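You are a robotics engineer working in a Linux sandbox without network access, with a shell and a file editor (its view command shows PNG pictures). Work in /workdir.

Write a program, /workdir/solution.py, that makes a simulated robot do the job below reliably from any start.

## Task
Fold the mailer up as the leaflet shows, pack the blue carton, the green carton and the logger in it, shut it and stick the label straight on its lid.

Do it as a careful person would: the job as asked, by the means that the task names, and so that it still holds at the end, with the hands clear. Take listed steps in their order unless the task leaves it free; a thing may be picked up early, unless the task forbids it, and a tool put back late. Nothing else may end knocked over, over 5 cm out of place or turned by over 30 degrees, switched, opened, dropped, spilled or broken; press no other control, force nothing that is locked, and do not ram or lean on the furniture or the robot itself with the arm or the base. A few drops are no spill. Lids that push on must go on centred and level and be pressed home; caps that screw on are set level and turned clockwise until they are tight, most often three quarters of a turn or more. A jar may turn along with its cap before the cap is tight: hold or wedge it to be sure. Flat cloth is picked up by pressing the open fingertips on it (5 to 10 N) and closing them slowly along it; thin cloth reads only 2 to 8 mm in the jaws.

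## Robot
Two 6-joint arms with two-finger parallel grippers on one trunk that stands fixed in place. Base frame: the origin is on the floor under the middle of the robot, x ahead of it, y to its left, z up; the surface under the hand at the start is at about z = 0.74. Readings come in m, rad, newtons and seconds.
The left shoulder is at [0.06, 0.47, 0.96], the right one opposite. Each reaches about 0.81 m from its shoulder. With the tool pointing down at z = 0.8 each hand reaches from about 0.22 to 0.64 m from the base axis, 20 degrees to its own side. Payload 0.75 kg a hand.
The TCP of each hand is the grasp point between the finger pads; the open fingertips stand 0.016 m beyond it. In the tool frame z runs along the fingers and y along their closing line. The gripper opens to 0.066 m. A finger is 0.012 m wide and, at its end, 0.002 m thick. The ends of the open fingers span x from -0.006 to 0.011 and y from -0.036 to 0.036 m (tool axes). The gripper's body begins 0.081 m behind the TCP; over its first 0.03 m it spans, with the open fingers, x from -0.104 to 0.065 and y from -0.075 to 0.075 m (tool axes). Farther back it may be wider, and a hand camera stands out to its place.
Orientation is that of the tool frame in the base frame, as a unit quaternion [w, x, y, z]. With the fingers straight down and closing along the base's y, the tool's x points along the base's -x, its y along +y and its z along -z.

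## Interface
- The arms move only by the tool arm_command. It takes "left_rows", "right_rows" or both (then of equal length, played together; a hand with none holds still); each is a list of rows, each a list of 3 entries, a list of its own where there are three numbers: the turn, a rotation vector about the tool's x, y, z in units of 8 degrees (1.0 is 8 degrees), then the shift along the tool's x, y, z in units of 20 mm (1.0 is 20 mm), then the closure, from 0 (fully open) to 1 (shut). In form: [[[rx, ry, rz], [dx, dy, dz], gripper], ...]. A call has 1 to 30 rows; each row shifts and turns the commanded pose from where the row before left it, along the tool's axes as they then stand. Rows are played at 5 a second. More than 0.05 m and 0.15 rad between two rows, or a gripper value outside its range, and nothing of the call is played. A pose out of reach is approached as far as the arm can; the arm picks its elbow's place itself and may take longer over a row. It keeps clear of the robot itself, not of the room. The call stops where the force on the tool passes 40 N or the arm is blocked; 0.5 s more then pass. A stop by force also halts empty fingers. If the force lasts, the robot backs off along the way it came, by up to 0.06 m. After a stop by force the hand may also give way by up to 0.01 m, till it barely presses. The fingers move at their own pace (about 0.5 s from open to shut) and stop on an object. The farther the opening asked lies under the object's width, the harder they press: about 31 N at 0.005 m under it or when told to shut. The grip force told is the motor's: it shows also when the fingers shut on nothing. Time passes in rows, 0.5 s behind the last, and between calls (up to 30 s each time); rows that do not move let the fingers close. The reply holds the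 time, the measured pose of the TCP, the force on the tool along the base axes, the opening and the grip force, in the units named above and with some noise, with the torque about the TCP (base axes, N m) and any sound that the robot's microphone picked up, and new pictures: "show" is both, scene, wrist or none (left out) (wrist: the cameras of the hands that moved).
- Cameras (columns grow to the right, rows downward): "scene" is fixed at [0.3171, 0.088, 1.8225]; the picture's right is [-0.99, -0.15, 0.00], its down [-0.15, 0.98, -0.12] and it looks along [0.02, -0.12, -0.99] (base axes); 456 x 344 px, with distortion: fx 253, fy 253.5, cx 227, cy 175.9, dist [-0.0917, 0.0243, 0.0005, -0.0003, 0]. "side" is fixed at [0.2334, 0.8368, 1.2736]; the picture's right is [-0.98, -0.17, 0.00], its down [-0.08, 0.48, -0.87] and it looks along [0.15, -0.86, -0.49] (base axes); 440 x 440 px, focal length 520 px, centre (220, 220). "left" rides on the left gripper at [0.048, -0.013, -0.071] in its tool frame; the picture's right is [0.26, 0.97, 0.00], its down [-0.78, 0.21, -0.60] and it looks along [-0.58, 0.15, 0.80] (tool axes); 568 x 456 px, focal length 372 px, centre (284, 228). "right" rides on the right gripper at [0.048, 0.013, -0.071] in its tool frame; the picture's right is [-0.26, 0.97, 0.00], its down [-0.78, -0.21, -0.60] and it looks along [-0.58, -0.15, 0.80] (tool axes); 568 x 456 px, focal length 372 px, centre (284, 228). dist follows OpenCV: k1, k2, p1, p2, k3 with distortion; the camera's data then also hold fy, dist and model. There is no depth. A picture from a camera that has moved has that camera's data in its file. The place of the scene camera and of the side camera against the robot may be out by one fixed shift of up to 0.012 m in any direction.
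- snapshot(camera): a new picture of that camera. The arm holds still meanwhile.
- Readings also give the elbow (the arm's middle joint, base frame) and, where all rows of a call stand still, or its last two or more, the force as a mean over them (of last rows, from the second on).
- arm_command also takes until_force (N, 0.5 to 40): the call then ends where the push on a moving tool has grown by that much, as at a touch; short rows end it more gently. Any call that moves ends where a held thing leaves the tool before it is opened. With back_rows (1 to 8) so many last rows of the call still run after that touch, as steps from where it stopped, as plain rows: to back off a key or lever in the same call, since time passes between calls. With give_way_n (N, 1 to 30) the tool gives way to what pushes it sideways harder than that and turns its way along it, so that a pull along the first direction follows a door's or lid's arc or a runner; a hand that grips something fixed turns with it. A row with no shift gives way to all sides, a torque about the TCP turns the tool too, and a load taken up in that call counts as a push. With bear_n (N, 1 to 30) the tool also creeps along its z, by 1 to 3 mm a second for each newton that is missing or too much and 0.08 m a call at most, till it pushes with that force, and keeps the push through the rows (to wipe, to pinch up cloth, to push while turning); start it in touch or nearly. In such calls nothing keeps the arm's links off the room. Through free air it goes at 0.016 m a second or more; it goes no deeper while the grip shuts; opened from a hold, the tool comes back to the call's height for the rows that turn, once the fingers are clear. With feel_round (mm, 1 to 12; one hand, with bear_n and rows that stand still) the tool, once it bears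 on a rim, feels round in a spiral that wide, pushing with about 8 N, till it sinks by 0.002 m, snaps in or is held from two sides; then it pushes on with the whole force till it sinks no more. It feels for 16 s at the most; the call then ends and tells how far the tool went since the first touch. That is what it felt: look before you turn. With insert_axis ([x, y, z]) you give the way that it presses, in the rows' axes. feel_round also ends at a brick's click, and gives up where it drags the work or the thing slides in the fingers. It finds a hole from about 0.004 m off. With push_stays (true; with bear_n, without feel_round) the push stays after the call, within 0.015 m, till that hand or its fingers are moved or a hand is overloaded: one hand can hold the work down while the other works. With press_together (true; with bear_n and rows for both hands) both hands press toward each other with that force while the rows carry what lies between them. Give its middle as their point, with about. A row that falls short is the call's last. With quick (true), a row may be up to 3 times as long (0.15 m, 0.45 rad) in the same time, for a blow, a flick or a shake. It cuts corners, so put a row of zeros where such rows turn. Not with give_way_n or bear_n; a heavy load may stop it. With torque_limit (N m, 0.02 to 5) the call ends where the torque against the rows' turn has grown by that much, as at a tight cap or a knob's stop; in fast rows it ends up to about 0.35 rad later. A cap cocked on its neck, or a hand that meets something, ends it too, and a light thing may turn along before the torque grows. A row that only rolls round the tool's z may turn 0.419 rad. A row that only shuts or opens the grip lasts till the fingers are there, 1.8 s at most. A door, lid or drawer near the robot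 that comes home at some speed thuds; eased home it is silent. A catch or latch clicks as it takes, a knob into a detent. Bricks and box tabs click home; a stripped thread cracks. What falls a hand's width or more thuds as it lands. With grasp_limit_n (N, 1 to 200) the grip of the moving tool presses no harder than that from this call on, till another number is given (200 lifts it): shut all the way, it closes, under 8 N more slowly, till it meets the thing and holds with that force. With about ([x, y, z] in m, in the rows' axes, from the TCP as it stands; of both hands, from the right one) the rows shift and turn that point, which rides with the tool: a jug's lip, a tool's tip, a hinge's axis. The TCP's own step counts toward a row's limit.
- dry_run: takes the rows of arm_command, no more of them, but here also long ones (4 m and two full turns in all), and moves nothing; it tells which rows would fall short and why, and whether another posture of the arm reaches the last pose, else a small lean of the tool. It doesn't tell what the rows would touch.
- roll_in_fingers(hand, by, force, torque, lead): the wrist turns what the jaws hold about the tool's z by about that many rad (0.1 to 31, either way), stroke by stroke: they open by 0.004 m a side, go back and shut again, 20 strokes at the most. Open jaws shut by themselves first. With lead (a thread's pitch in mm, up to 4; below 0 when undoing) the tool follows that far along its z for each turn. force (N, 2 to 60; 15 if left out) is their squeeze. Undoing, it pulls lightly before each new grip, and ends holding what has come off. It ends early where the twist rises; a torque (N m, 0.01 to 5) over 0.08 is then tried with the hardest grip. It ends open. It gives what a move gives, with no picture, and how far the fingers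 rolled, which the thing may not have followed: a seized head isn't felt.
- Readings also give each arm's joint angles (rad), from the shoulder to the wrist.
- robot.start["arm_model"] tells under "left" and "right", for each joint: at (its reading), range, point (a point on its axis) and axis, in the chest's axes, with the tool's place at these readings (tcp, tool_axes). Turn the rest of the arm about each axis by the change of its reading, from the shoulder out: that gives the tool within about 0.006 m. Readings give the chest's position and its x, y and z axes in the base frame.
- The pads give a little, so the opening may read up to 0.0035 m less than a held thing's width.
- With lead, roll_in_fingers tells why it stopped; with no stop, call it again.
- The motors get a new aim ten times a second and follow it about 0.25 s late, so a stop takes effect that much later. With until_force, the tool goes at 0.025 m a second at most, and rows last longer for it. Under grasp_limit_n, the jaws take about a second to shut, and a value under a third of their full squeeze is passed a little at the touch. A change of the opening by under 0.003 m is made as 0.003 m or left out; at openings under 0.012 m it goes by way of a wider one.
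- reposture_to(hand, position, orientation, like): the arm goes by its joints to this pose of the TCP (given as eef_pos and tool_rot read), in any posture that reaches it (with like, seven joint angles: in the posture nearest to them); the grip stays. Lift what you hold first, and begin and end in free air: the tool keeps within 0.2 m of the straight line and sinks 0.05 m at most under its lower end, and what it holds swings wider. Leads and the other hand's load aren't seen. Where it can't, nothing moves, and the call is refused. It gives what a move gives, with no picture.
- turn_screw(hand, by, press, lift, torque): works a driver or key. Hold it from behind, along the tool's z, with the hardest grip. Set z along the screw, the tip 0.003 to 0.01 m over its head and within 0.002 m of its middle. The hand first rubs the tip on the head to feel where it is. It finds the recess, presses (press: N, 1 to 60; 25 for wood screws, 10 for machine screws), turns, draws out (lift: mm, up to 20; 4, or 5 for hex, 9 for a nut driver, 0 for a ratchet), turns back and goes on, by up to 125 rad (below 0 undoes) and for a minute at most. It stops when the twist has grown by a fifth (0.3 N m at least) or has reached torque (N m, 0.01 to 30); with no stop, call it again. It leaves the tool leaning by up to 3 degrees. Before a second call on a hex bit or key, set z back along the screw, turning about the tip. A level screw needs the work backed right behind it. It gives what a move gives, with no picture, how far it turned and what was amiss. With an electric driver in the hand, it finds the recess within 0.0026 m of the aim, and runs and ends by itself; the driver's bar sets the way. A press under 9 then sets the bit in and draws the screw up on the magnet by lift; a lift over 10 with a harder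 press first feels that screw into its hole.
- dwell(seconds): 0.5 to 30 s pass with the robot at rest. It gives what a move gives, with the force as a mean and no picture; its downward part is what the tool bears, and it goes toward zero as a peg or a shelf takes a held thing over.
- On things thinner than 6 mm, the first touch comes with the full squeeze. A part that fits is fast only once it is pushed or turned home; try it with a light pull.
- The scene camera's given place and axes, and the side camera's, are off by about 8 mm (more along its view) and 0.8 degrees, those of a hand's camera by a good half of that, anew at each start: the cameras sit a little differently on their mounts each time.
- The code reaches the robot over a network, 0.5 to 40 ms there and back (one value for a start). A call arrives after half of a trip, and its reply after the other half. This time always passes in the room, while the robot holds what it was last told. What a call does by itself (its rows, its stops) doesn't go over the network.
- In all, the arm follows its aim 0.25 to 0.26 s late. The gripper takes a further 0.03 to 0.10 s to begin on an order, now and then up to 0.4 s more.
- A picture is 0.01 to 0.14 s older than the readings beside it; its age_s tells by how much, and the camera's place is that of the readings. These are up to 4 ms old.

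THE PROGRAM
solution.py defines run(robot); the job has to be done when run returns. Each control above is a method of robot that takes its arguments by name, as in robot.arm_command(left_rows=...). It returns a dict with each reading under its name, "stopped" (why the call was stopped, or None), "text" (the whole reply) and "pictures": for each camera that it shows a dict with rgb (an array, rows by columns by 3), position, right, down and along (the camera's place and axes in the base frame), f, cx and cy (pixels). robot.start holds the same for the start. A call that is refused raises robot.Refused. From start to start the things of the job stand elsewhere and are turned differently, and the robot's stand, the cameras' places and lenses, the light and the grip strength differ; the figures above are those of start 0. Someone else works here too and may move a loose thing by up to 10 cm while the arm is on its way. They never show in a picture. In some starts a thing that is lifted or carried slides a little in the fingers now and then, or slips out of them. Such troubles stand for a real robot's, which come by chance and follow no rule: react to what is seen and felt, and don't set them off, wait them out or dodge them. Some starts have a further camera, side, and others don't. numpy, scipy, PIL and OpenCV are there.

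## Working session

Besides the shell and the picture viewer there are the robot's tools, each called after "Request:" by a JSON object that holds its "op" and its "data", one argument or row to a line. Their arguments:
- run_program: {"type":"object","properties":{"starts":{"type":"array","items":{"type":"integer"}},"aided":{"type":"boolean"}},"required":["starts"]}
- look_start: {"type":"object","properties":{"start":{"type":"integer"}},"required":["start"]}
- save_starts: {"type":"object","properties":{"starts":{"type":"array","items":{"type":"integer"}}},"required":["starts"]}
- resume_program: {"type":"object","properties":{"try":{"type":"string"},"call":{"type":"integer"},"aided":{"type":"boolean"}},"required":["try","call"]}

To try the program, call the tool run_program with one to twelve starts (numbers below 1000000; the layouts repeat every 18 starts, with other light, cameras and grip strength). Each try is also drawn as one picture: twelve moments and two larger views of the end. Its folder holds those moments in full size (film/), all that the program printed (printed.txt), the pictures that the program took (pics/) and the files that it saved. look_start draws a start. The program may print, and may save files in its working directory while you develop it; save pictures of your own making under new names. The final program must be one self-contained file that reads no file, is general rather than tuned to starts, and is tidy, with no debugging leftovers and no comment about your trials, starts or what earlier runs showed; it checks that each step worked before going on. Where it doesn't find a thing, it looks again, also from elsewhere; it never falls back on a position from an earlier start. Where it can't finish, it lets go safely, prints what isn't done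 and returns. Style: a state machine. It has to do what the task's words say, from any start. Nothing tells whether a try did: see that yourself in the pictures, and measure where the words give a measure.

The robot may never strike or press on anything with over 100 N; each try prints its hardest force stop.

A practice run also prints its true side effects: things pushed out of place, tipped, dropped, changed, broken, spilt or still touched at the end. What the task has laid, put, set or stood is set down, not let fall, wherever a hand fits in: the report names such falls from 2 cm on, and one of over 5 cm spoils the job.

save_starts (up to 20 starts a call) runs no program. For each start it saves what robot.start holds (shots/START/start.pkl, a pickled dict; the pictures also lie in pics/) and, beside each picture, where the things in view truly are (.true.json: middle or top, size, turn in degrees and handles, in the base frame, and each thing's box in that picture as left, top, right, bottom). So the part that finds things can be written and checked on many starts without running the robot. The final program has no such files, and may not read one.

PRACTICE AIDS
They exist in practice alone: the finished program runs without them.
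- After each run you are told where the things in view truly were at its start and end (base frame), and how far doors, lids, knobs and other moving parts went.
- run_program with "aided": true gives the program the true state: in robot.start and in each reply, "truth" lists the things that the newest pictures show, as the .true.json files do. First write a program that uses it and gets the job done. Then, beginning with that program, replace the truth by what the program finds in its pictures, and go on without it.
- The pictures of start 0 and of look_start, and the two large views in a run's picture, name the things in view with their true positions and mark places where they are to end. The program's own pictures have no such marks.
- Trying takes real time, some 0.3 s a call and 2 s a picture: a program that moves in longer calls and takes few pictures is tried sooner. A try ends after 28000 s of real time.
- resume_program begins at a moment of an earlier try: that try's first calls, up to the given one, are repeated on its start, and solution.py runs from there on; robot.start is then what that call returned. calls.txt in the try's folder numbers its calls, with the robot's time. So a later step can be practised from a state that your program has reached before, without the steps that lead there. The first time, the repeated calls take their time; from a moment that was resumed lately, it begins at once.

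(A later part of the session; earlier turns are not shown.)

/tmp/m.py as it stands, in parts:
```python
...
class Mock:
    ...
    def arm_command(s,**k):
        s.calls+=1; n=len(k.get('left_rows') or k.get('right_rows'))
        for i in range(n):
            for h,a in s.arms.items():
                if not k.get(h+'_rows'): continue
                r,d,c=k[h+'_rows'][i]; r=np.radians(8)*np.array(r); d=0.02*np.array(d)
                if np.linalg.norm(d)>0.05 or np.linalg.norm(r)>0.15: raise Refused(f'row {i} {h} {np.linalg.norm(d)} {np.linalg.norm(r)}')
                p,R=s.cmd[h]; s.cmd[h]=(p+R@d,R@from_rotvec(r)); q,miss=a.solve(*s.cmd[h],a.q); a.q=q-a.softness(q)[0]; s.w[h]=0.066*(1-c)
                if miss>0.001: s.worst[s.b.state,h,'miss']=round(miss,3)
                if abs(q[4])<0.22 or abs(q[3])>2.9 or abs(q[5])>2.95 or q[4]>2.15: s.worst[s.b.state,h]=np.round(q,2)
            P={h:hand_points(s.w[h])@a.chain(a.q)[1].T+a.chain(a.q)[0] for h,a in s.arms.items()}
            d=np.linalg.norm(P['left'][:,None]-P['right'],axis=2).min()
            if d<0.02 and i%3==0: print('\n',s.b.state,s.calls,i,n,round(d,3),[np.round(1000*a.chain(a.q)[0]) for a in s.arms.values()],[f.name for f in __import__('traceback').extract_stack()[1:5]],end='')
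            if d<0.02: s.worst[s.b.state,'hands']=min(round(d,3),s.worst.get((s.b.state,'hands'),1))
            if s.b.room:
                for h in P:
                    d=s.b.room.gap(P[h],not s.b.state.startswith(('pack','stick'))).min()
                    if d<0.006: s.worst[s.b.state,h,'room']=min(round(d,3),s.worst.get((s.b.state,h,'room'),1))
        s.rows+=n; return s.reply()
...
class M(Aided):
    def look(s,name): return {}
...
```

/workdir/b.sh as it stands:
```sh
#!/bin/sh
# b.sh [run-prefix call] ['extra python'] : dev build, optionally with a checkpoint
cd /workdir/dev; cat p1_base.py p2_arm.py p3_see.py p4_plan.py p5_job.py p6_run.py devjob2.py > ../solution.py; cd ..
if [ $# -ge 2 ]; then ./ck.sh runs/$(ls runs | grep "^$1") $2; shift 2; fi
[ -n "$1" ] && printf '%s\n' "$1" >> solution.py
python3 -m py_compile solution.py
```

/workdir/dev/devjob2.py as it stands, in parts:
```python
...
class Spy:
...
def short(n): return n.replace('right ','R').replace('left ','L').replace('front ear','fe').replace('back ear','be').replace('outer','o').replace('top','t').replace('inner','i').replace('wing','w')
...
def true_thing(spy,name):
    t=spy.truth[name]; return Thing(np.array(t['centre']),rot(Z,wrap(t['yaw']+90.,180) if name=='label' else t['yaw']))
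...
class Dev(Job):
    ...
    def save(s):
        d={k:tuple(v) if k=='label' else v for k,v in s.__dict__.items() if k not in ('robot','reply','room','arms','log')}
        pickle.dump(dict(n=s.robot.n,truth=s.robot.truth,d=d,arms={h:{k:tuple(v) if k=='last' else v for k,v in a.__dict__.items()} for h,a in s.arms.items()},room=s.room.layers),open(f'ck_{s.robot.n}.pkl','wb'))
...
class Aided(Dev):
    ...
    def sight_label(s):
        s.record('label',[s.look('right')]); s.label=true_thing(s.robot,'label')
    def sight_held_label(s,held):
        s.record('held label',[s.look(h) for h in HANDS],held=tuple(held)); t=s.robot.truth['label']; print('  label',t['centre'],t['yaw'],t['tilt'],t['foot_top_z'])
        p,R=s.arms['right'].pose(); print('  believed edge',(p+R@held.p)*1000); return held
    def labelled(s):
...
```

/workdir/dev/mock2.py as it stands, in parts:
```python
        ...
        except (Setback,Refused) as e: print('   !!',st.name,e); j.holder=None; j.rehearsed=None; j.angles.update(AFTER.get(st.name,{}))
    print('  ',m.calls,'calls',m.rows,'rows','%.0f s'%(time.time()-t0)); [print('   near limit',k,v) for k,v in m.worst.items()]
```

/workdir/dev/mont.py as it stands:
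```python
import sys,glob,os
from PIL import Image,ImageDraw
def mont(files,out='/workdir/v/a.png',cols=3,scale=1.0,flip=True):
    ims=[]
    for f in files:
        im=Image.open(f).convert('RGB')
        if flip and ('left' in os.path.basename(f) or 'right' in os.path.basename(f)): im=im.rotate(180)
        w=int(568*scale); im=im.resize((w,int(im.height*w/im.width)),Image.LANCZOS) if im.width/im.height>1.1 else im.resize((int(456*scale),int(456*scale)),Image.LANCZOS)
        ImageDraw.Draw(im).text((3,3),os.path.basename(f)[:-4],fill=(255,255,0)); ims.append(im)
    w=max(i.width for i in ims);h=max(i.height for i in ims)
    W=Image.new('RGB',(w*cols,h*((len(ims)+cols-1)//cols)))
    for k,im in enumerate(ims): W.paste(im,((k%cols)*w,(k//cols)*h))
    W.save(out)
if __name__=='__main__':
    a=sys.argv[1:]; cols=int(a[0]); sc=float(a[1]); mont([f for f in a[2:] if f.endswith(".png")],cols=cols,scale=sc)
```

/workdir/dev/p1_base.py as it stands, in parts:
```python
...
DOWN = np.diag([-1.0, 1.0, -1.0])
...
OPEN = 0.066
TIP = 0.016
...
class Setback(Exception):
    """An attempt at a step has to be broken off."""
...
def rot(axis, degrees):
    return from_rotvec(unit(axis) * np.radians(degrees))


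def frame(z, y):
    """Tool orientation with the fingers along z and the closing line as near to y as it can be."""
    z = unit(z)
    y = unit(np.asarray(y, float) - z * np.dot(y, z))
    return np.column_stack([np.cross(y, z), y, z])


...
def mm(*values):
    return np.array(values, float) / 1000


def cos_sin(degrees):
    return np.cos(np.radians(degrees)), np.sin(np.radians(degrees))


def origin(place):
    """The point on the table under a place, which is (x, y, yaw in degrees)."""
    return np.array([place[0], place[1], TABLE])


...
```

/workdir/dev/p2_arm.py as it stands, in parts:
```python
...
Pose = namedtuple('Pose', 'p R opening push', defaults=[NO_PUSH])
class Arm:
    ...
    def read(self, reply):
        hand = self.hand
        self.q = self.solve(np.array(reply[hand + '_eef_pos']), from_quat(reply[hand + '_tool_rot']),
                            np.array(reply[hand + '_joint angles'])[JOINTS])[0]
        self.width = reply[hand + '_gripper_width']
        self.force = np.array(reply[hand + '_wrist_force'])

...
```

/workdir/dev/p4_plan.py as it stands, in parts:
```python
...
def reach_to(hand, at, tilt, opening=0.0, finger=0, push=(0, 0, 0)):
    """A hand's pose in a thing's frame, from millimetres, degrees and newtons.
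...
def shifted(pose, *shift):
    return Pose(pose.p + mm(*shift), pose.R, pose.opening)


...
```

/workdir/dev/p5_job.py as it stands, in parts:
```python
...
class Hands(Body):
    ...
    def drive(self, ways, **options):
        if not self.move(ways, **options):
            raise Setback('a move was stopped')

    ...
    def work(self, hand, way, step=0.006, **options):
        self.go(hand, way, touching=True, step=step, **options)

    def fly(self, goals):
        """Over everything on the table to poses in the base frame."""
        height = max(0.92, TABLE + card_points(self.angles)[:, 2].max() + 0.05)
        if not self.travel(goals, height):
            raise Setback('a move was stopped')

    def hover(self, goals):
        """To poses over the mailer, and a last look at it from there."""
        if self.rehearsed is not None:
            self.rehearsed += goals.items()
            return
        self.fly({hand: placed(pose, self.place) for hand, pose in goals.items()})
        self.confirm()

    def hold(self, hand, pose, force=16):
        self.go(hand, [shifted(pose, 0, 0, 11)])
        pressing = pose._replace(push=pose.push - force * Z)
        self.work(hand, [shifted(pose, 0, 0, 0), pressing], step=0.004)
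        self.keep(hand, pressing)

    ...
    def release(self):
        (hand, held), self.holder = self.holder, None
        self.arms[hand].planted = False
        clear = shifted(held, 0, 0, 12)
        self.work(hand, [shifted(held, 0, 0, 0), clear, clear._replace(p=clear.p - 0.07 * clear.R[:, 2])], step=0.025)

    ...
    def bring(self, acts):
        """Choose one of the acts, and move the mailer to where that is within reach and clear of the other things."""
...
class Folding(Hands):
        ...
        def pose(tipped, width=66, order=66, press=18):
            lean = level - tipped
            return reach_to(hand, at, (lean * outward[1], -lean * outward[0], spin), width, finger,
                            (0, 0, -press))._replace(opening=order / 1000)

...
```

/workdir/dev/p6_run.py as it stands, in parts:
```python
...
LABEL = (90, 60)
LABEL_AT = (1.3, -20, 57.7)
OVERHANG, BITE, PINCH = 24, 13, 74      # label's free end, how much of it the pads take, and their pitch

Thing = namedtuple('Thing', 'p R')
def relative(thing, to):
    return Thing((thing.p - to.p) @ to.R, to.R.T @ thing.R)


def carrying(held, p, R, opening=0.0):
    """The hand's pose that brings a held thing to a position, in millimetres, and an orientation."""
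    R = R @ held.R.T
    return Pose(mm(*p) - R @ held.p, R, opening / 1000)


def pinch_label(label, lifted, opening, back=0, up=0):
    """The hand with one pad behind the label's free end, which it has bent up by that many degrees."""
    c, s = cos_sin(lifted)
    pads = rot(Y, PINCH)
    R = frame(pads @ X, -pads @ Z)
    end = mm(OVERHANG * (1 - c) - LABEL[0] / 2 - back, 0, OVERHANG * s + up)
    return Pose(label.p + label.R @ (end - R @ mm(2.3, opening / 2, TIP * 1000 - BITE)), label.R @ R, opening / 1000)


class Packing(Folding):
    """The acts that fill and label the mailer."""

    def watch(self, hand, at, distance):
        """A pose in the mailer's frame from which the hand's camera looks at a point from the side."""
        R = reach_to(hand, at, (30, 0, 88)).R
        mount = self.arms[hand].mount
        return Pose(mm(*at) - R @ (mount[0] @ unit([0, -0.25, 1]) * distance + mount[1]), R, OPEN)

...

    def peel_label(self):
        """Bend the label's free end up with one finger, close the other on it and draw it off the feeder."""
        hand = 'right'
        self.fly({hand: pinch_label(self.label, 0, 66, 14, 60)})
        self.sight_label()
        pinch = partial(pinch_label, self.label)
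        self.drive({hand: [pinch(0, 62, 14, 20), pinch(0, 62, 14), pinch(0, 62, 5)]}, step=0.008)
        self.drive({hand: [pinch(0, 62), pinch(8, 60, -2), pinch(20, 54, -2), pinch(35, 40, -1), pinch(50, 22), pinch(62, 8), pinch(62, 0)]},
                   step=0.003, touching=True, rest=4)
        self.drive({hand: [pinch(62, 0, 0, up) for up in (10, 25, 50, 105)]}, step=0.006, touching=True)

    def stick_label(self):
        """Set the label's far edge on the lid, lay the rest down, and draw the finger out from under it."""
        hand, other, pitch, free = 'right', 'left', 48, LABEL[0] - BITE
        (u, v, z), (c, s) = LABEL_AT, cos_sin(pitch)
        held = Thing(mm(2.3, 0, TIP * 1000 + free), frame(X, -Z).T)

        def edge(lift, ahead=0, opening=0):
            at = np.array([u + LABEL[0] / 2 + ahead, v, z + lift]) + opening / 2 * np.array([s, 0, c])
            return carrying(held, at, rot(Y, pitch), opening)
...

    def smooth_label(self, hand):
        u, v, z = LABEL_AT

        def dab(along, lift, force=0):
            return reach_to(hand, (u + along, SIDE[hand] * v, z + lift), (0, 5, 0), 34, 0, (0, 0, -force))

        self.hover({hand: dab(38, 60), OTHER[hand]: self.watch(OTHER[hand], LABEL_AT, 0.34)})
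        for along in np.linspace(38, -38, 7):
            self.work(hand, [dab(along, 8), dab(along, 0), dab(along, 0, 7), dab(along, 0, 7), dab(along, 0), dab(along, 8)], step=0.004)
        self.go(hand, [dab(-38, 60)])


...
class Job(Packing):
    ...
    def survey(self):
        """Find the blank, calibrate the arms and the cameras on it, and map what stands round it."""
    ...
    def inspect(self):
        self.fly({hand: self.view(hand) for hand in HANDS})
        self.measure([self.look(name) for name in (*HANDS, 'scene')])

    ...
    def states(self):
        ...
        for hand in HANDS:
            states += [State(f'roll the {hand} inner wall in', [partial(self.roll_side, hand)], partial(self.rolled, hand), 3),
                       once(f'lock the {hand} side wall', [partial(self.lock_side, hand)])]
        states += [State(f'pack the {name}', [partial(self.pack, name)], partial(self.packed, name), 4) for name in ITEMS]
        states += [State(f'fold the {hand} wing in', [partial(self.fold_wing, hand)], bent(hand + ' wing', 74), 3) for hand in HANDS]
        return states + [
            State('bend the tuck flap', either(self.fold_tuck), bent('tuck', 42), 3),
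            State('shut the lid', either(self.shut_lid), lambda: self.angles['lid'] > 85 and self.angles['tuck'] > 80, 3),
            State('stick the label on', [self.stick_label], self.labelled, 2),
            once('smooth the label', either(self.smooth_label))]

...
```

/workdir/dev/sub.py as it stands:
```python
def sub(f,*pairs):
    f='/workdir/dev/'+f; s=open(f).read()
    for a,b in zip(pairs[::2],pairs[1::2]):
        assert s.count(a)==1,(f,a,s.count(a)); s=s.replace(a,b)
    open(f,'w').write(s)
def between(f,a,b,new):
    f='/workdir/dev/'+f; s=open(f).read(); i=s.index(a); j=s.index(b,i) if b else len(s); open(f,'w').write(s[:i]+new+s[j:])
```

View /workdir/runs/066_start17/film.png

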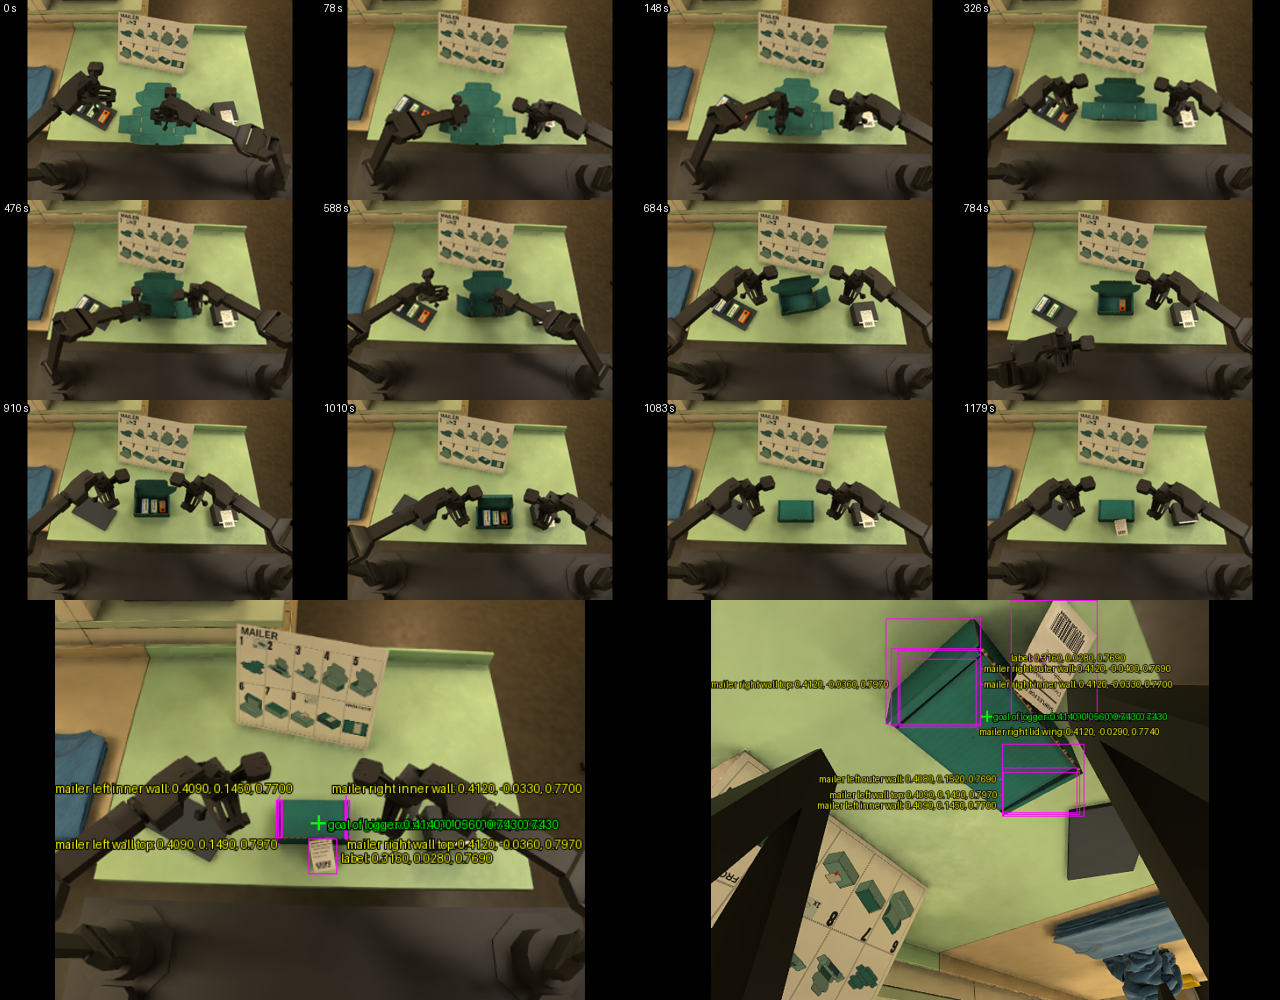

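```bash
cd /workdir/runs/066_start17/pics; ls *.png | tail -24 | tr '\n' ' '; cd /workdir; python3 dev/mont.py 3 0.8 $(ls runs/066_start17/pics/*.png | tail -21 | head -9)
```

```text
627_right.png 634_left.png 635_right.png 636_scene.png 638_right.png 643_left.png 644_right.png 645_left.png 646_right.png 648_left.png 649_right.png 661_left.png 662_right.png 663_scene.png 665_right.png 671_left.png 672_right.png 673_left.png 674_right.png 676_left.png 677_right.png 689_left.png 690_right.png 691_scene.png 
```

View /workdir/v/a.png

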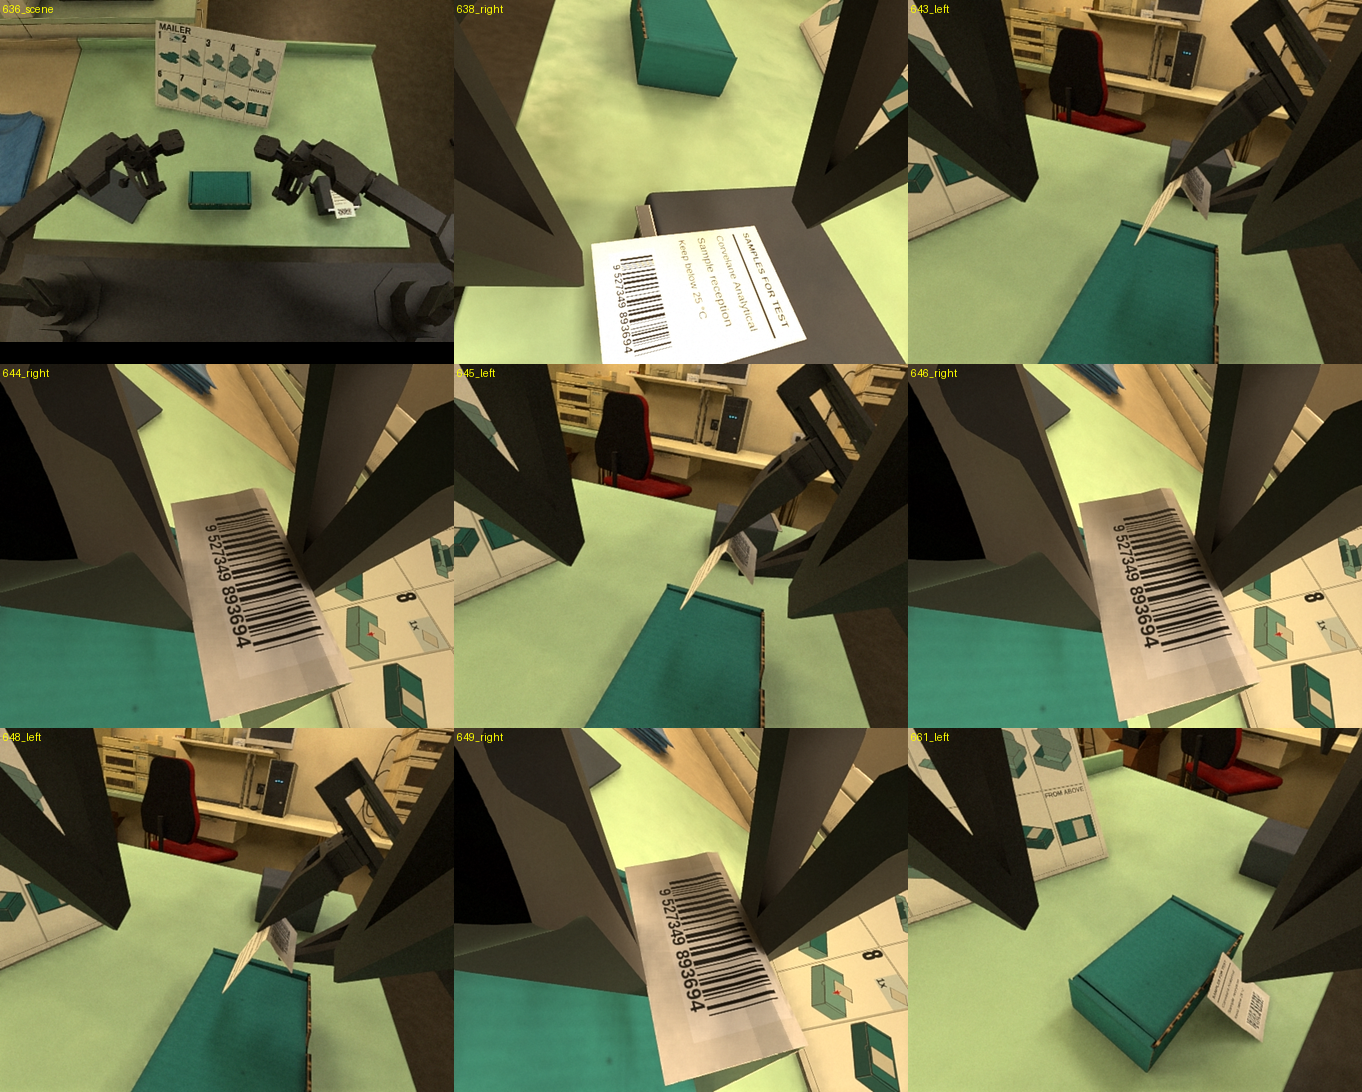

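```bash
cd /workdir
python3 - <<'EOF'
exec(open('/workdir/dev/sub.py').read())
between('p6_run.py','def pinch_label','class Packing','''def pinch_label(label, opening, back=0, up=0):
    """The hand astride the label's free end; as it closes, the far fingertip skims the label and the near pad lifts the end."""
    pads = rot(Y, PINCH)
    R = frame(pads @ X, -pads @ Z)
    far = mm(np.hypot(opening, BITE + 2) - 2 - LABEL[0] / 2 - back, 0, 2 + up)
    return Pose(label.p + label.R @ (far - R @ mm(2.3, -opening / 2, TIP * 1000)), label.R @ R, opening / 1000)


''')
between('p6_run.py','    def peel_label','    def stick_label','''    def peel_label(self):
        """Pinch the label's free end and draw it off the feeder."""
        hand = 'right'
        self.fly({hand: pinch_label(self.label, 66, 8, 75)})
        self.sight_label()
        pinch = partial(pinch_label, self.label)
        self.drive({hand: [pinch(66, 10, 22), pinch(66, 9), pinch(66, 4), pinch(66)]}, step=0.008)
        self.drive({hand: [pinch(opening) for opening in range(60, -1, -4)]}, touching=True, rest=4)
        self.drive({hand: [pinch(0, 0, up) for up in (10, 25, 50, 115)]}, step=0.006, touching=True)

''')
sub('p6_run.py',"OVERHANG, BITE, PINCH = 24, 13, 74      # label's free end, how much of it the pads take, and their pitch","BITE, PINCH = 13, 74      # how much of the label's end the pads take, and their pitch")
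EOF
cat > dev/x1.py <<'EOF'
LABEL_AT=(70,-20,2.8)
class XL(Aided):
    def say(s,tag):
        s.look('left'); t=s.robot.truth['label']; a=s.arms['right']; print('  ',s.robot.n,tag,(np.array(t['centre'])-s.label.p)@s.label.R*1000,t['yaw']+90,t['tilt'],t['foot_top_z'],'w %.1f'%(a.width*1000),'err',(a.pose()[0]-a.last[0])@s.label.R*1000)
    def peel_label(s):
        hand='right'; R=rot(X,-45)@DOWN@rot(Z,90)
        s.fly({hand: pinch_label(s.label, 66, 8, 75),'left':Pose(np.array([s.label.p[0]+0.02,0.0,0.90]),R,OPEN)})
        s.sight_label(); pinch = partial(pinch_label, s.label)
        s.drive({hand: [pinch(66, 10, 22), pinch(66, 9), pinch(66, 4), pinch(66)]}, step=0.008); s.say('at')
        for part in ((60,56,52,48,44,40,36,32),(28,24,20,16),(12,8,4,0,0,0)):
            s.drive({hand: [pinch(w) for w in part]}, touching=True); s.say(part[-1])
        s.drive({hand: [pinch(0, 0, up) for up in (10, 25, 50, 115)]}, step=0.006, touching=True); s.say('up')
    def go(s,hand,way,**k):
        super().go(hand,way,**k)
        if s.rehearsed is None and hand=='right' and k.get('touching'):
            s.look('left'); s.look('scene'); t=s.robot.truth['label']; print('  ',s.robot.n,1000*relative(true_thing(s.robot,'label'),Thing(origin(s.place),rot(Z,s.place[2]))).p,t['yaw']+90-s.place[2],t['tilt'],t['foot_top_z'],s.arms['right'].force)
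def run(robot):
    job=XL(Spy(robot)); t0=time.time()
    try:
        job.survey(); job.inspect(); job.state='label'; job.bring([job.stick_label])(); job.inspect(); t=job.robot.truth['label']; print(1000*relative(true_thing(job.robot,'label'),Thing(origin(job.place),rot(Z,job.place[2]))).p,t['yaw']+90-job.place[2],t['tilt'],t['foot_top_z'])
    except Exception: print(traceback.format_exc()[-500:])
    pickle.dump(job.log,open('log.pkl','wb')); print('calls',job.robot.n,'real %.0f s'%(time.time()-t0))
EOF
./b.sh "$(cat dev/x1.py)"
```

```text
(no output)
```

Request:
{"op": "run_program", "data": {
  "starts": [17,1],
  "aided": true
}}

```text
start 17: the program ran to its end; ended at 129 s after 82 calls; force stops 0; side effects: none; picture: runs/067_start17/film.png
truly, at the start (base frame, m): mailer middle [0.34, 0.048, 0.741], turned -90.0 degrees; blue carton middle [0.439, 0.474, 0.763], turned -26.0 degrees; mailer inside top [0.344, 0.048, 0.743], turned -90.0 degrees; green carton middle [0.406, 0.407, 0.758], turned -26.0 degrees; logger middle [0.374, 0.342, 0.757], turned -26.0 degrees; label middle [0.359, -0.316, 0.815], turned -83.0 degrees; mailer front wall middle [0.258, 0.048, 0.741], turned to -0.0 degrees (shut 90.0, open 0.0); mailer right front ear middle [0.26, -0.068, 0.741], turned to -0.0 degrees (shut 90.0, open 0.0); mailer right outer wall middle [0.34, -0.075, 0.741], turned to -0.0 degrees (shut 90.0, open 0.0); mailer right wall top middle [0.34, -0.106, 0.741], turned to 0.0 degrees (shut 90.0, open 0.0); mailer back wall middle [0.421, 0.049, 0.741], turned to -0.0 degrees (shut 90.0, open 0.0); mailer right inner wall middle [0.34, -0.136, 0.741], turned to 0.0 degrees (shut 90.0, open 0.0); mailer right back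 ear middle [0.42, -0.067, 0.741], turned to 0.0 degrees (shut 90.0, open 0.0); mailer left front ear middle [0.259, 0.164, 0.741], turned to -0.0 degrees (shut 90.0, open 0.0); mailer left outer wall middle [0.339, 0.172, 0.741], turned to -0.0 degrees (shut 90.0, open 0.0); mailer left wall top middle [0.339, 0.203, 0.741], turned to 0.0 degrees (shut 90.0, open 0.0)
truly, at the end (base frame, m): mailer middle [0.356, 0.054, 0.742], turned -80.0 degrees; blue carton middle [0.439, 0.474, 0.763], turned -26.0 degrees; mailer inside top [0.36, 0.054, 0.743], turned -80.0 degrees; green carton middle [0.406, 0.407, 0.758], turned -26.0 degrees; logger middle [0.374, 0.342, 0.757], turned -26.0 degrees; label middle [0.431, 0.041, 0.743], turned -81.0 degrees; mailer left inner wall middle [0.325, 0.236, 0.742], turned to -0.0 degrees (shut 90.0, open 0.0); mailer right front ear middle [0.297, -0.074, 0.742], turned to 0.1 degrees (shut 90.0, open 0.0); mailer right inner wall middle [0.387, -0.128, 0.742], turned to -0.0 degrees (shut 90.0, open 0.0); mailer left wall top middle [0.331, 0.206, 0.742], turned to -0.0 degrees (shut 90.0, open 0.0); mailer right wall top middle [0.382, -0.098, 0.742], turned to -0.0 degrees (shut 90.0, open 0.0); mailer right outer wall middle [0.377, -0.068, 0.742], turned to 0.0 degrees (shut 90.0, open 0.0); mailer left outer wall middle [0.336, 0.176, 0.742], turned to 0.0 degrees (shut 90.0, open 0.0); mailer left front ear middle [0.258, 0.155, 0.742], turned to 0.0 degrees (shut 90.0, open 0.0); label feeder middle [0.397, -0.311, 0.777], turned -83.0 degrees; mailer left back ear middle [0.416, 0.182, 0.742], turned to 0.2 degrees (shut 90.0, open 0.0)
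truly, parts that move: mailer front wall turns from 90 (shut) to 0 (open) degrees: -0 at the start, -0 to -0 on the way, -0 at the end; mailer right front ear turns from 90 (shut) to 0 (open) degrees: -0 at the start, -0 to 0.1 on the way, 0.1 at the end; mailer right outer wall turns from 90 (shut) to 0 (open) degrees: -0 at the start, -0 to -0 on the way, 0 at the end; mailer right wall top turns from 90 (shut) to 0 (open) degrees: 0 at the start, 0 to 0 on the way, -0 at the end; mailer back wall turns from 90 (shut) to 0 (open) degrees: -0 at the start, -0.1 to -0 on the way, -0.1 at the end; mailer right inner wall turns from 90 (shut) to 0 (open) degrees: 0 at the start, 0 to 0 on the way, -0 at the end; mailer right back ear turns from 90 (shut) to 0 (open) degrees: 0 at the start, 0 to 0.3 on the way, 0.3 at the end; mailer left front ear turns from 90 (shut) to 0 (open) degrees: -0 at the start, -0 to -0 on the way, 0 at the end
  [30]  | [340.  48.   0.] 
  slide [360.  50.  10.]
  [41]  | [359.  53.  10.] 
   45 at [0. 0. 0.] 7.0 0 [0.814, 0.816] w 65.8 err [-0.7  0.5 -0.3]
   47 32 [0. 0. 5.] 7.0 7 [0.815, 0.825] w 32.3 err [ 1.1 -0.2  0.5]
   49 16 [ 2.  -0.2  7. ] 7.0 0 [0.815, 0.83] w 16.1 err [ 2.  -0.6  0.1]
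   51 0 [ 7.1  0.1 13. ] 7.0 0 [0.815, 0.842] w 3.3 err [ 7.  -0.2  5.3]
   54 up [-25.1   1.1  91. ] 7.0 76 [0.863, 0.95] w 0.0 err [-0.2  0.1 -1.9]
  label [0.439, 0.047, 0.807] -80.0 53 [0.771, 0.842]
  believed edge [473.4  53.6 769.5]
  label [0.441, 0.046, 0.787] -80.0 54 [0.751, 0.823]
  believed edge [474.4  52.8 749.3]
   67 [ 73.9 -24.2  14. ] -1.0 0 [0.743, 0.766] [0.4 1.6 3.4]
   73 [ 72.9 -24.   14. ] -1.0 0 [0.743, 0.764] [ 0.1  0.7 -5.1]
   76 [ 68.8 -24.3   3. ] -1.0 0 [0.743, 0.744] [ 4.8 12.9 -6.6]
  [82]  | [356.  54.  10.] 
[ 71.6 -25.8   3. ] -1.0 0 [0.743, 0.744]
calls 82 real 160 s

start 1: the program ran to its end; ended at 146 s after 92 calls; force stops 0; side effects: none; picture: runs/067_start1/film.png
truly, at the start (base frame, m): mailer middle [0.327, 0.029, 0.741], turned -128.0 degrees; blue carton middle [0.304, 0.342, 0.763], turned 98.0 degrees; mailer inside top [0.33, 0.026, 0.743], turned -128.0 degrees; green carton middle [0.378, 0.353, 0.758], turned 98.0 degrees; logger middle [0.449, 0.364, 0.757], turned 98.0 degrees; label middle [0.306, -0.38, 0.815], turned -72.0 degrees; sample board middle [0.378, 0.353, 0.744], turned 98.0 degrees; mailer back wall middle [0.391, -0.022, 0.741], turned to -0.0 degrees (shut 90.0, open 0.0); mailer right back ear middle [0.317, -0.112, 0.741], turned to 0.0 degrees (shut 90.0, open 0.0); mailer right outer wall middle [0.25, -0.068, 0.741], turned to -0.0 degrees (shut 90.0, open 0.0); mailer lid middle [0.453, -0.072, 0.741], turned to -0.0 degrees (shut 90.0, open 0.0); mailer right lid wing middle [0.389, -0.154, 0.741], turned to 0.0 degrees (shut 90.0, open 0.0); mailer right wall top middle [0.231, -0.092, 0.741], turned to 0.0 degrees (shut 90.0, open 0.0); mailer front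 wall middle [0.263, 0.079, 0.741], turned to 0.0 degrees (shut 90.0, open 0.0); mailer left inner wall middle [0.442, 0.173, 0.741], turned to 0.0 degrees (shut 90.0, open 0.0); mailer right inner wall middle [0.212, -0.116, 0.741], turned to 0.0 degrees (shut 90.0, open 0.0)
truly, at the end (base frame, m): mailer middle [0.361, 0.054, 0.742], turned -82.0 degrees; blue carton middle [0.304, 0.342, 0.763], turned 98.0 degrees; mailer inside top [0.365, 0.055, 0.743], turned -82.0 degrees; green carton middle [0.378, 0.353, 0.758], turned 98.0 degrees; logger middle [0.449, 0.364, 0.757], turned 98.0 degrees; label middle [0.307, -0.38, 0.815], turned -72.0 degrees; mailer left inner wall middle [0.334, 0.237, 0.742], turned to -0.0 degrees (shut 90.0, open 0.0); mailer left wall top middle [0.338, 0.207, 0.742], turned to -0.0 degrees (shut 90.0, open 0.0); mailer right front ear middle [0.299, -0.072, 0.742], turned to 0.0 degrees (shut 90.0, open 0.0); mailer left front ear middle [0.265, 0.157, 0.742], turned to 0.0 degrees (shut 90.0, open 0.0); mailer left outer wall middle [0.343, 0.176, 0.742], turned to 0.0 degrees (shut 90.0, open 0.0); mailer right inner wall middle [0.388, -0.128, 0.742], turned to -0.0 degrees (shut 90.0, open 0.0); mailer right wall top middle [0.384, -0.098, 0.742], turned to -0.0 degrees (shut 90.0, open 0.0); mailer right outer wall middle [0.379, -0.068, 0.742], turned to 0.1 degrees (shut 90.0, open 0.0); sample board middle [0.378, 0.353, 0.744], turned 98.0 degrees; mailer left back ear middle [0.423, 0.181, 0.742], turned to 0.2 degrees (shut 90.0, open 0.0)
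truly, parts that move: mailer back wall turns from 90 (shut) to 0 (open) degrees: -0 at the start, -0 to 0.1 on the way, -0 at the end; mailer right back ear turns from 90 (shut) to 0 (open) degrees: 0 at the start, 0 to 0.3 on the way, 0.3 at the end; mailer right outer wall turns from 90 (shut) to 0 (open) degrees: -0 at the start, -0 to 0.2 on the way, 0.1 at the end; mailer lid turns from 90 (shut) to 0 (open) degrees: -0 at the start, -0 to 0.1 on the way, 0.1 at the end; mailer right lid wing turns from 90 (shut) to 0 (open) degrees: 0 at the start, 0 to 0.2 on the way, 0.2 at the end; mailer right wall top turns from 90 (shut) to 0 (open) degrees: 0 at the start, 0 to 0 on the way, -0 at the end; mailer front wall turns from 90 (shut) to 0 (open) degrees: 0 at the start, 0 to 0.1 on the way, 0.1 at the end; mailer left inner wall turns from 90 (shut) to 0 (open) degrees: 0 at the start, 0 to 0 on the way, -0 at the end
  [30]  | [327.  29. -38.] 
  slide [360.  30.  10.]
  [41]  | [353.  46.  -6.] 
  slide [360.  50.  10.]
  [52]  | [360.  55.   9.] 
   56 at [0. 0. 0.] 18.0 0 [0.814, 0.816] w 65.9 err [1.1 0.5 0.4]
   58 32 [0. 0. 0.] 18.0 0 [0.814, 0.816] w 31.9 err [-1.1  0.4 -0.9]
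   60 16 [0. 0. 0.] 18.0 0 [0.814, 0.816] w 16.0 err [-0.2 -0.2 -1.5]
   62 0 [ 1.  -0.3  0. ] 18.0 0 [0.814, 0.816] w 0.0 err [ 0.7  0.8 -0.2]
   64 up [ 1.  -0.3  0. ] 18.0 0 [0.814, 0.816] w 0.0 err [ 0.9  0.1 -0.5]
  label [0.307, -0.38, 0.815] -72.0 0 [0.814, 0.816]
  believed edge [476.5  51.4 773.2]
  label [0.307, -0.38, 0.815] -72.0 0 [0.814, 0.816]
  believed edge [476.4  51.1 748.3]
   77 [-120.4 -421.4   75. ] 9.0 0 [0.814, 0.816] [-0.1  1.1  3.9]
   83 [-120.4 -421.4   75. ] 9.0 0 [0.814, 0.816] [ 0.9  1.6 -5.1]
   86 [-120.4 -421.4   75. ] 9.0 0 [0.814, 0.816] [ 5.  11.7 -7.3]
  [92]  | [361.  54.   8.] 
[-113.9 -422.3   75. ] 10.0 0 [0.814, 0.816]
calls 92 real 157 s
```

```bash
cd /workdir; ls runs/067_start17/pics/*.png | tail -26 | xargs -n1 basename | tr '\n' ' '; python3 - <<'EOF'
import glob
from PIL import Image,ImageDraw
ims=[]
for r in ('067_start17','067_start1'):
    fs=sorted(glob.glob(f'/workdir/runs/{r}/pics/*.png'))[-21:]
    fs=[f for f in fs if 'left' in f][:5] if 0 else fs[1:6]
    for f in fs:
        im=Image.open(f).convert('RGB').rotate(180).crop((184,130,404,350)).resize((330,330),Image.LANCZOS); ImageDraw.Draw(im).text((3,3),f[-13:-4],fill=(255,255,0)); ims.append(im)
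W=Image.new('RGB',(330*5,660))
for k,im in enumerate(ims): W.paste(im,(k%5*330,k//5*330))
W.save('/workdir/v/a.png')
EOF
```

```text
038_left.png 039_right.png 048_left.png 049_right.png 050_scene.png 052_right.png 055_left.png 057_left.png 059_left.png 062_left.png 066_left.png 068_left.png 069_right.png 070_left.png 071_right.png 074_left.png 075_right.png 080_left.png 081_scene.png 087_left.png 088_scene.png 090_left.png 091_scene.png 096_left.png 097_right.png 098_scene.png 
```

View /workdir/v/a.png

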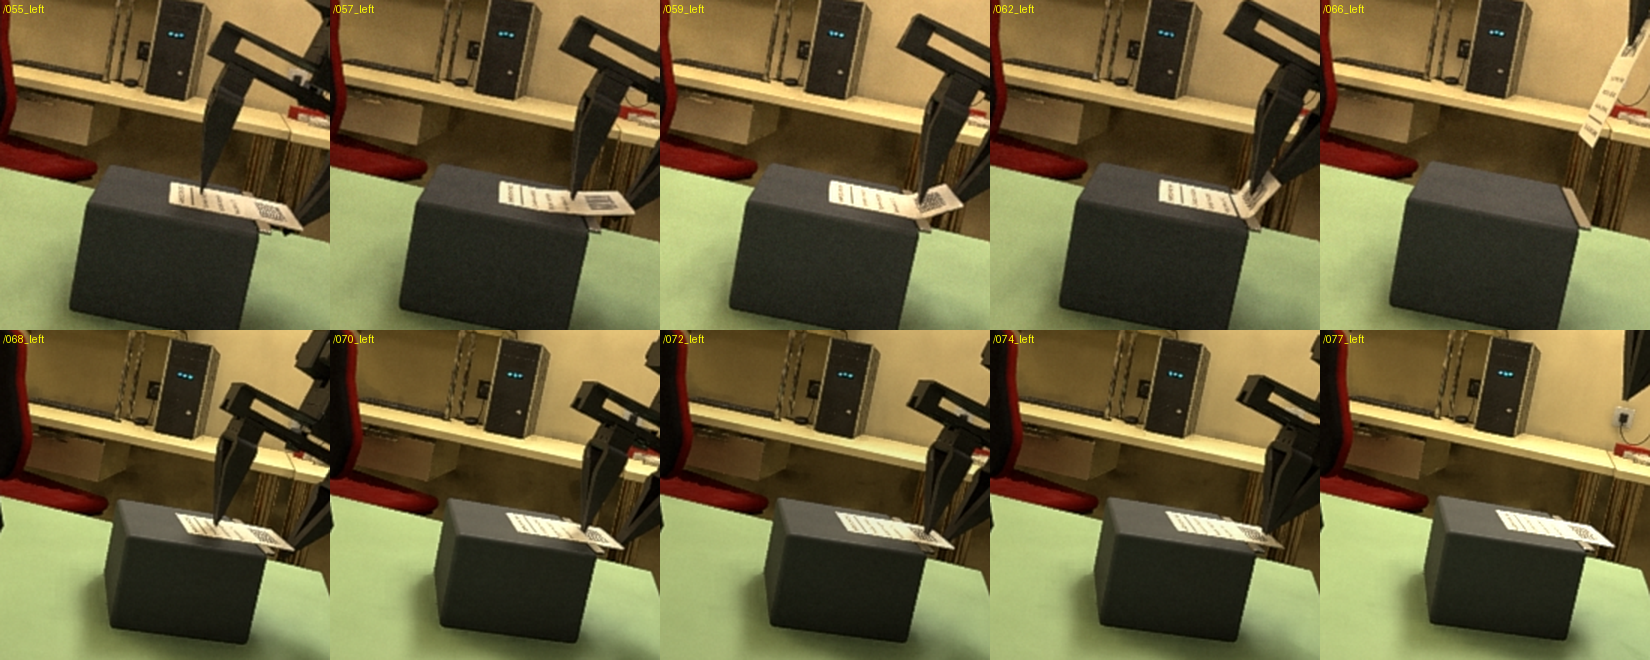

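```bash
cd /workdir
python3 - <<'EOF'
exec(open('/workdir/dev/sub.py').read())
between('p6_run.py','def pinch_label','class Packing','''def pinch_label(label, opening, ahead=0, up=0):
    """The hand astride the label's free end; as it closes, the far fingertip skims the label and the near pad lifts the end."""
    pads = rot(Y, PINCH)
    R = frame(pads @ X, -pads @ Z)
    past = np.hypot(opening, BITE) - STIFF
    c, s = cos_sin(PINCH - np.degrees(np.arctan2(opening, BITE)) if past < 0 else 0)
    far = mm(min(5, STIFF - LABEL[0] / 2 + past * c) + ahead, 0, 1.5 - past * s + up)
    return Pose(label.p + label.R @ (far - R @ mm(2.3, -opening / 2, TIP * 1000)), label.R @ R, opening / 1000)


''')
between('p6_run.py','    def peel_label','    def smooth_label','''    def peel_label(self):
        """Pinch the label's free end and draw it off the feeder."""
        hand, ahead = 'right', 1.5 + 1.5 * self.attempt
        self.fly({hand: pinch_label(self.label, 66, 0, 85)})
        self.sight_label()
        self.drive({hand: [pinch_label(self.label, 66, 0, 45)]}, step=0.012)
        self.sight_label()
        pinch = partial(pinch_label, self.label)
        self.drive({hand: [pinch(66, ahead, 12), pinch(66, ahead, 6), pinch(66, ahead)]}, step=0.008)
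        self.drive({hand: [pinch(opening, ahead) for opening in range(60, -1, -4)]}, touching=True, rest=4)
        self.drive({hand: [pinch(0, 0, up) for up in (10, 25, 50, 105)]}, step=0.006, touching=True)

    def stick_label(self):
        """Set the label's far edge on the lid, lay the rest down, and draw the finger out from under it."""
        hand, other, pitch = 'right', 'left', 48
        (u, v, z), limp = LABEL_AT, LABEL[0] - STIFF
        tool = frame(rot(Y, pitch) @ X, -Z)
        hanging = tool.T @ rot(Y, pitch + 6)
        held = Thing(mm(2.3, 0, TIP * 1000 + STIFF - BITE) + hanging @ mm(limp, 0, 0), hanging)

        def edge(lift, ahead=0, opening=0):
            at = np.array([u + LABEL[0] / 2 + ahead, v, z + lift]) - opening / 2 * tool[:, 1]
            return carrying(held, at, tool @ hanging, opening)

        def laid(height, back=0, opening=0):
            c, s = cos_sin(pitch + 6)
            return edge(height - limp * s, limp * c - np.sqrt((limp - 0.6) ** 2 - height ** 2) - back, opening)

        def press(lift):
            return reach_to(other, (u + 28, v, z + lift), (25, -15, 0), 30)

        if self.rehearsed is None:
            self.peel_label()
        self.hover({hand: edge(30), other: self.watch(other, (u + 20, v, z + 15), 0.27)})
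        for lift in (9, 5):
            if self.rehearsed is None:
                held = self.sight_held_label(held)
            self.go(hand, [edge(lift)], step=0.006)
        self.work(hand, [edge(0)] + [laid(height) for height in (42, 34, 25, 16, 8, 1)], step=0.002)
        self.go(other, [press(60)])
        self.hold(other, press(0), 8)
        self.work(hand, [laid(1, 0, 14)], rest=2)
        self.work(hand, [laid(0, 28, 14)], step=0.003)
        self.go(hand, [shifted(laid(0, 33, 14), 0, 0, 50)])
        self.release()

''')
sub('p6_run.py',"BITE, PINCH = 13, 74      # how much of the label's end the pads take, and their pitch","STIFF, BITE, PINCH = 30, 12.5, 74      # the label's end that stays straight, how much of it the pads take, and their pitch",
"np.linspace(38, -38, 7)","np.linspace(37, -37, 6)","self.labelled, 2)","self.labelled, 4)",
"(30, 0, 88)).R","(26, -6, 100)).R")
sub('devjob2.py',"""; t=s.robot.truth['label']; print('  label',t['centre'],t['yaw'],t['tilt'],t['foot_top_z'])
        p,R=s.arms['right'].pose(); print('  believed edge',(p+R@held.p)*1000); return held""","""; t=s.robot.truth['label']
        p,R=s.arms['right'].pose(); d=(np.array(t['centre'])-(p+R@(held.p-held.R@mm(45,0,0))))@rot(Z,s.place[2])*1000; print('  label off',d,t['yaw']+90-s.place[2],t['tilt'])
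        if np.linalg.norm(d)>60: raise Setback('no label in hand')
        return held""",
"""def run(robot):
    job=Aided(Spy(robot)); t0=time.time()""","""def run(robot):
    import contextlib
    with open('out.txt','w',buffering=1) as f, contextlib.redirect_stdout(f): run2(robot)
    print(''.join(open('out.txt').readlines()[-TAIL:]))
TAIL=3
def run2(robot):
    job=Aided(Spy(robot)); t0=time.time()""")
EOF
./b.sh; python3 dev/mock2.py 17 2>&1 | sed 's/ [sd]:[a-z ]*\[/[/g; s/  */ /g; s/near limit//'
```

```text
start 17 [340. 48. 0.]
[37 5 0][ 37 5 -20][33 7 20][33 8 10][42 4 0][45 4 10][45 -2 0][41 10 10][35 0 0][39 12 0][40 7 0] 377 calls 3859 rows 22 s
  ('stick the label on', 'hands') 0.009
```

```bash
cd /workdir; sed -i 's/(26, -6, 100)).R/(28, -16, 92)).R/' dev/p6_run.py; ./b.sh; (python3 dev/mock2.py 17 > /tmp/a.txt 2>&1 &  python3 dev/mock2.py 3 > /tmp/b.txt 2>&1; wait); cat /tmp/a.txt /tmp/b.txt | sed 's/ [sd]:[a-z ]*\[/[/g; s/  */ /g; s/near limit//'
```

```text
start 17 [340. 48. 0.]
[37 5 0][ 37 5 -20][33 7 20][33 8 10][42 4 0][45 4 10][45 -2 0][41 10 10][41 10 0][35 0 0][39 12 0][40 7 0] 385 calls 3948 rows 23 s
  ('stick the label on', 'hands') 0.009
start 3 [365. -15. -27.]
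[37 -1 0][ 39 -7 -10][ 34 -9 -20][ 33 -2 -10][37 -5 0][41 -2 0][39 1 0][36 -4 0][46 -6 0][46 6 0][44 6 0][39 -3 0][ 40 -10 -10][40 4 0][39 6 0] 405 calls 4140 rows 26 s
  ('shut the lid', 'hands') 0.018
  ('stick the label on', 'hands') 0.009
```

```bash
cd /workdir; sed "s/^            if d<0.02: s.worst/            if d<0.02 and i%3==0: D=np.linalg.norm(P['left'][:,None]-P['right'],axis=2); ii,jj=np.unravel_index(D.argmin(),D.shape); print('\\\\n',s.b.state,s.calls,i,n,round(d,3),[np.round(1000*a.chain(a.q)[0]) for a in s.arms.values()],hand_points(s.w['left'])[ii]*1000,hand_points(s.w['right'])[jj]*1000,end='')\n            if d<0.02: s.worst/" dev/mock2.py > /tmp/m.py; python3 /tmp/m.py 3 2>&1 | cut -c1-200 | tail -22
```

```text
start 3 [365. -15. -27.]
 s:pry front wall [37 -1  0] s:raise front wa [ 39  -7 -10] d:pry tuck flap [ 34  -9 -20] d:raise back wall [ 33  -2 -10] d:fold left back e [37 -5  0] d:fold right back  [41 -2  0] d:raise right side
 shut the lid 360 9 15 0.019 [array([371.,  17., 770.]), array([ 363., -131.,  825.])] [-108.  -25.  -84.] [-108.  -25.  -84.]
 shut the lid 360 12 15 0.02 [array([370.,  17., 770.]), array([ 359., -131.,  815.])] [-108.  -25.  -84.] [-108.  -25.  -84.] s:stick label on [40  4  0]
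 stick the label on 386 0 4 0.016 [array([430.,  33., 792.]), array([371.,  27., 846.])] [ 65. -28. -71.] [-14.  -19.5 -14. ]
 stick the label on 386 3 4 0.009 [array([430.,  33., 792.]), array([374.,  27., 849.])] [ 65. -28. -71.] [-14. -23. -14.]
 stick the label on 387 0 10 0.017 [array([430.,  33., 792.]), array([368.,  25., 845.])] [ 65. -28. -71.] [-14. -23. -14.] s:smooth label [39  6  0]   405 calls 4140 rows 26 s
   near limit ('shut the lid', 'hands') 0.018
   near limit ('stick the label on', 'hands') 0.009
```

```bash
cd /workdir; sed -i 's/(u + 28, v, z + lift), (25, -15, 0), 30)/(u + 28, v, z + lift), (12, -12, 80), 0)/' dev/p6_run.py; ./b.sh; (python3 dev/mock2.py 17 > /tmp/a.txt 2>&1 &  python3 dev/mock2.py 3 > /tmp/b.txt 2>&1; wait); cat /tmp/a.txt /tmp/b.txt | sed 's/ [sd]:[a-z ]*\[/[/g; s/  */ /g; s/near limit//'
```

```text
start 17 [340. 48. 0.]
[37 5 0][ 37 5 -20][33 7 20][33 8 10][42 4 0][45 4 10][45 -2 0][41 10 10][41 10 0][35 0 0][39 12 0][40 9 10][40 9 0] 391 calls 4003 rows 24 s
  ('stick the label on', 'hands') 0.005
start 3 [365. -15. -27.]
[37 -1 0][ 39 -7 -10][ 34 -9 -20][ 33 -2 -10][37 -5 0][41 -2 0][39 1 0][36 -4 0][46 -6 0][46 6 0][44 6 0][39 -3 0][ 40 -10 -10][40 6 10][39 6 0] 405 calls 4124 rows 25 s
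  ('shut the lid', 'hands') 0.018
  ('stick the label on', 'hands') 0.009
```

```bash
cd /workdir; python3 /tmp/m.py 17 2>&1 | cut -c1-200 | tail -12
```

```text
start 17 [340.  48.   0.]
 s:pry front wall [37  5  0] s:raise front wa [ 37   5 -20] d:pry tuck flap [33  7 20] d:raise back wall [33  8 10] d:fold left back e [42  4  0] d:raise right side [45  4 10] d:raise left side  [45 -
 stick the label on 370 0 2 0.013 [array([433.,  78., 841.]), array([367.,  66., 820.])] [ 20. -75. -81.] [-35. -75. -81.]
 stick the label on 371 0 5 0.014 [array([433.,  78., 815.]), array([367.,  66., 820.])] [  20.  -75. -108.] [-35. -75. -81.]
 stick the label on 371 3 5 0.016 [array([431.,  81., 801.]), array([367.,  66., 820.])] [  20.  -75. -108.] [-35. -75. -81.]
 stick the label on 372 0 4 0.009 [array([429.,  83., 795.]), array([373.,  68., 827.])] [ 20. -75. -81.] [-26.  -35.5 -50. ]
 stick the label on 372 3 4 0.005 [array([429.,  83., 795.]), array([376.,  68., 829.])] [ 20. -75. -81.] [-26. -39. -50.]
 stick the label on 373 0 10 0.016 [array([429.,  83., 795.]), array([371.,  70., 846.])] [  20.  -75. -108.] [-26. -39. -50.] s:smooth label [40  9  0]   391 calls 4003 rows 24 s
   near limit ('stick the label on', 'hands') 0.005
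```

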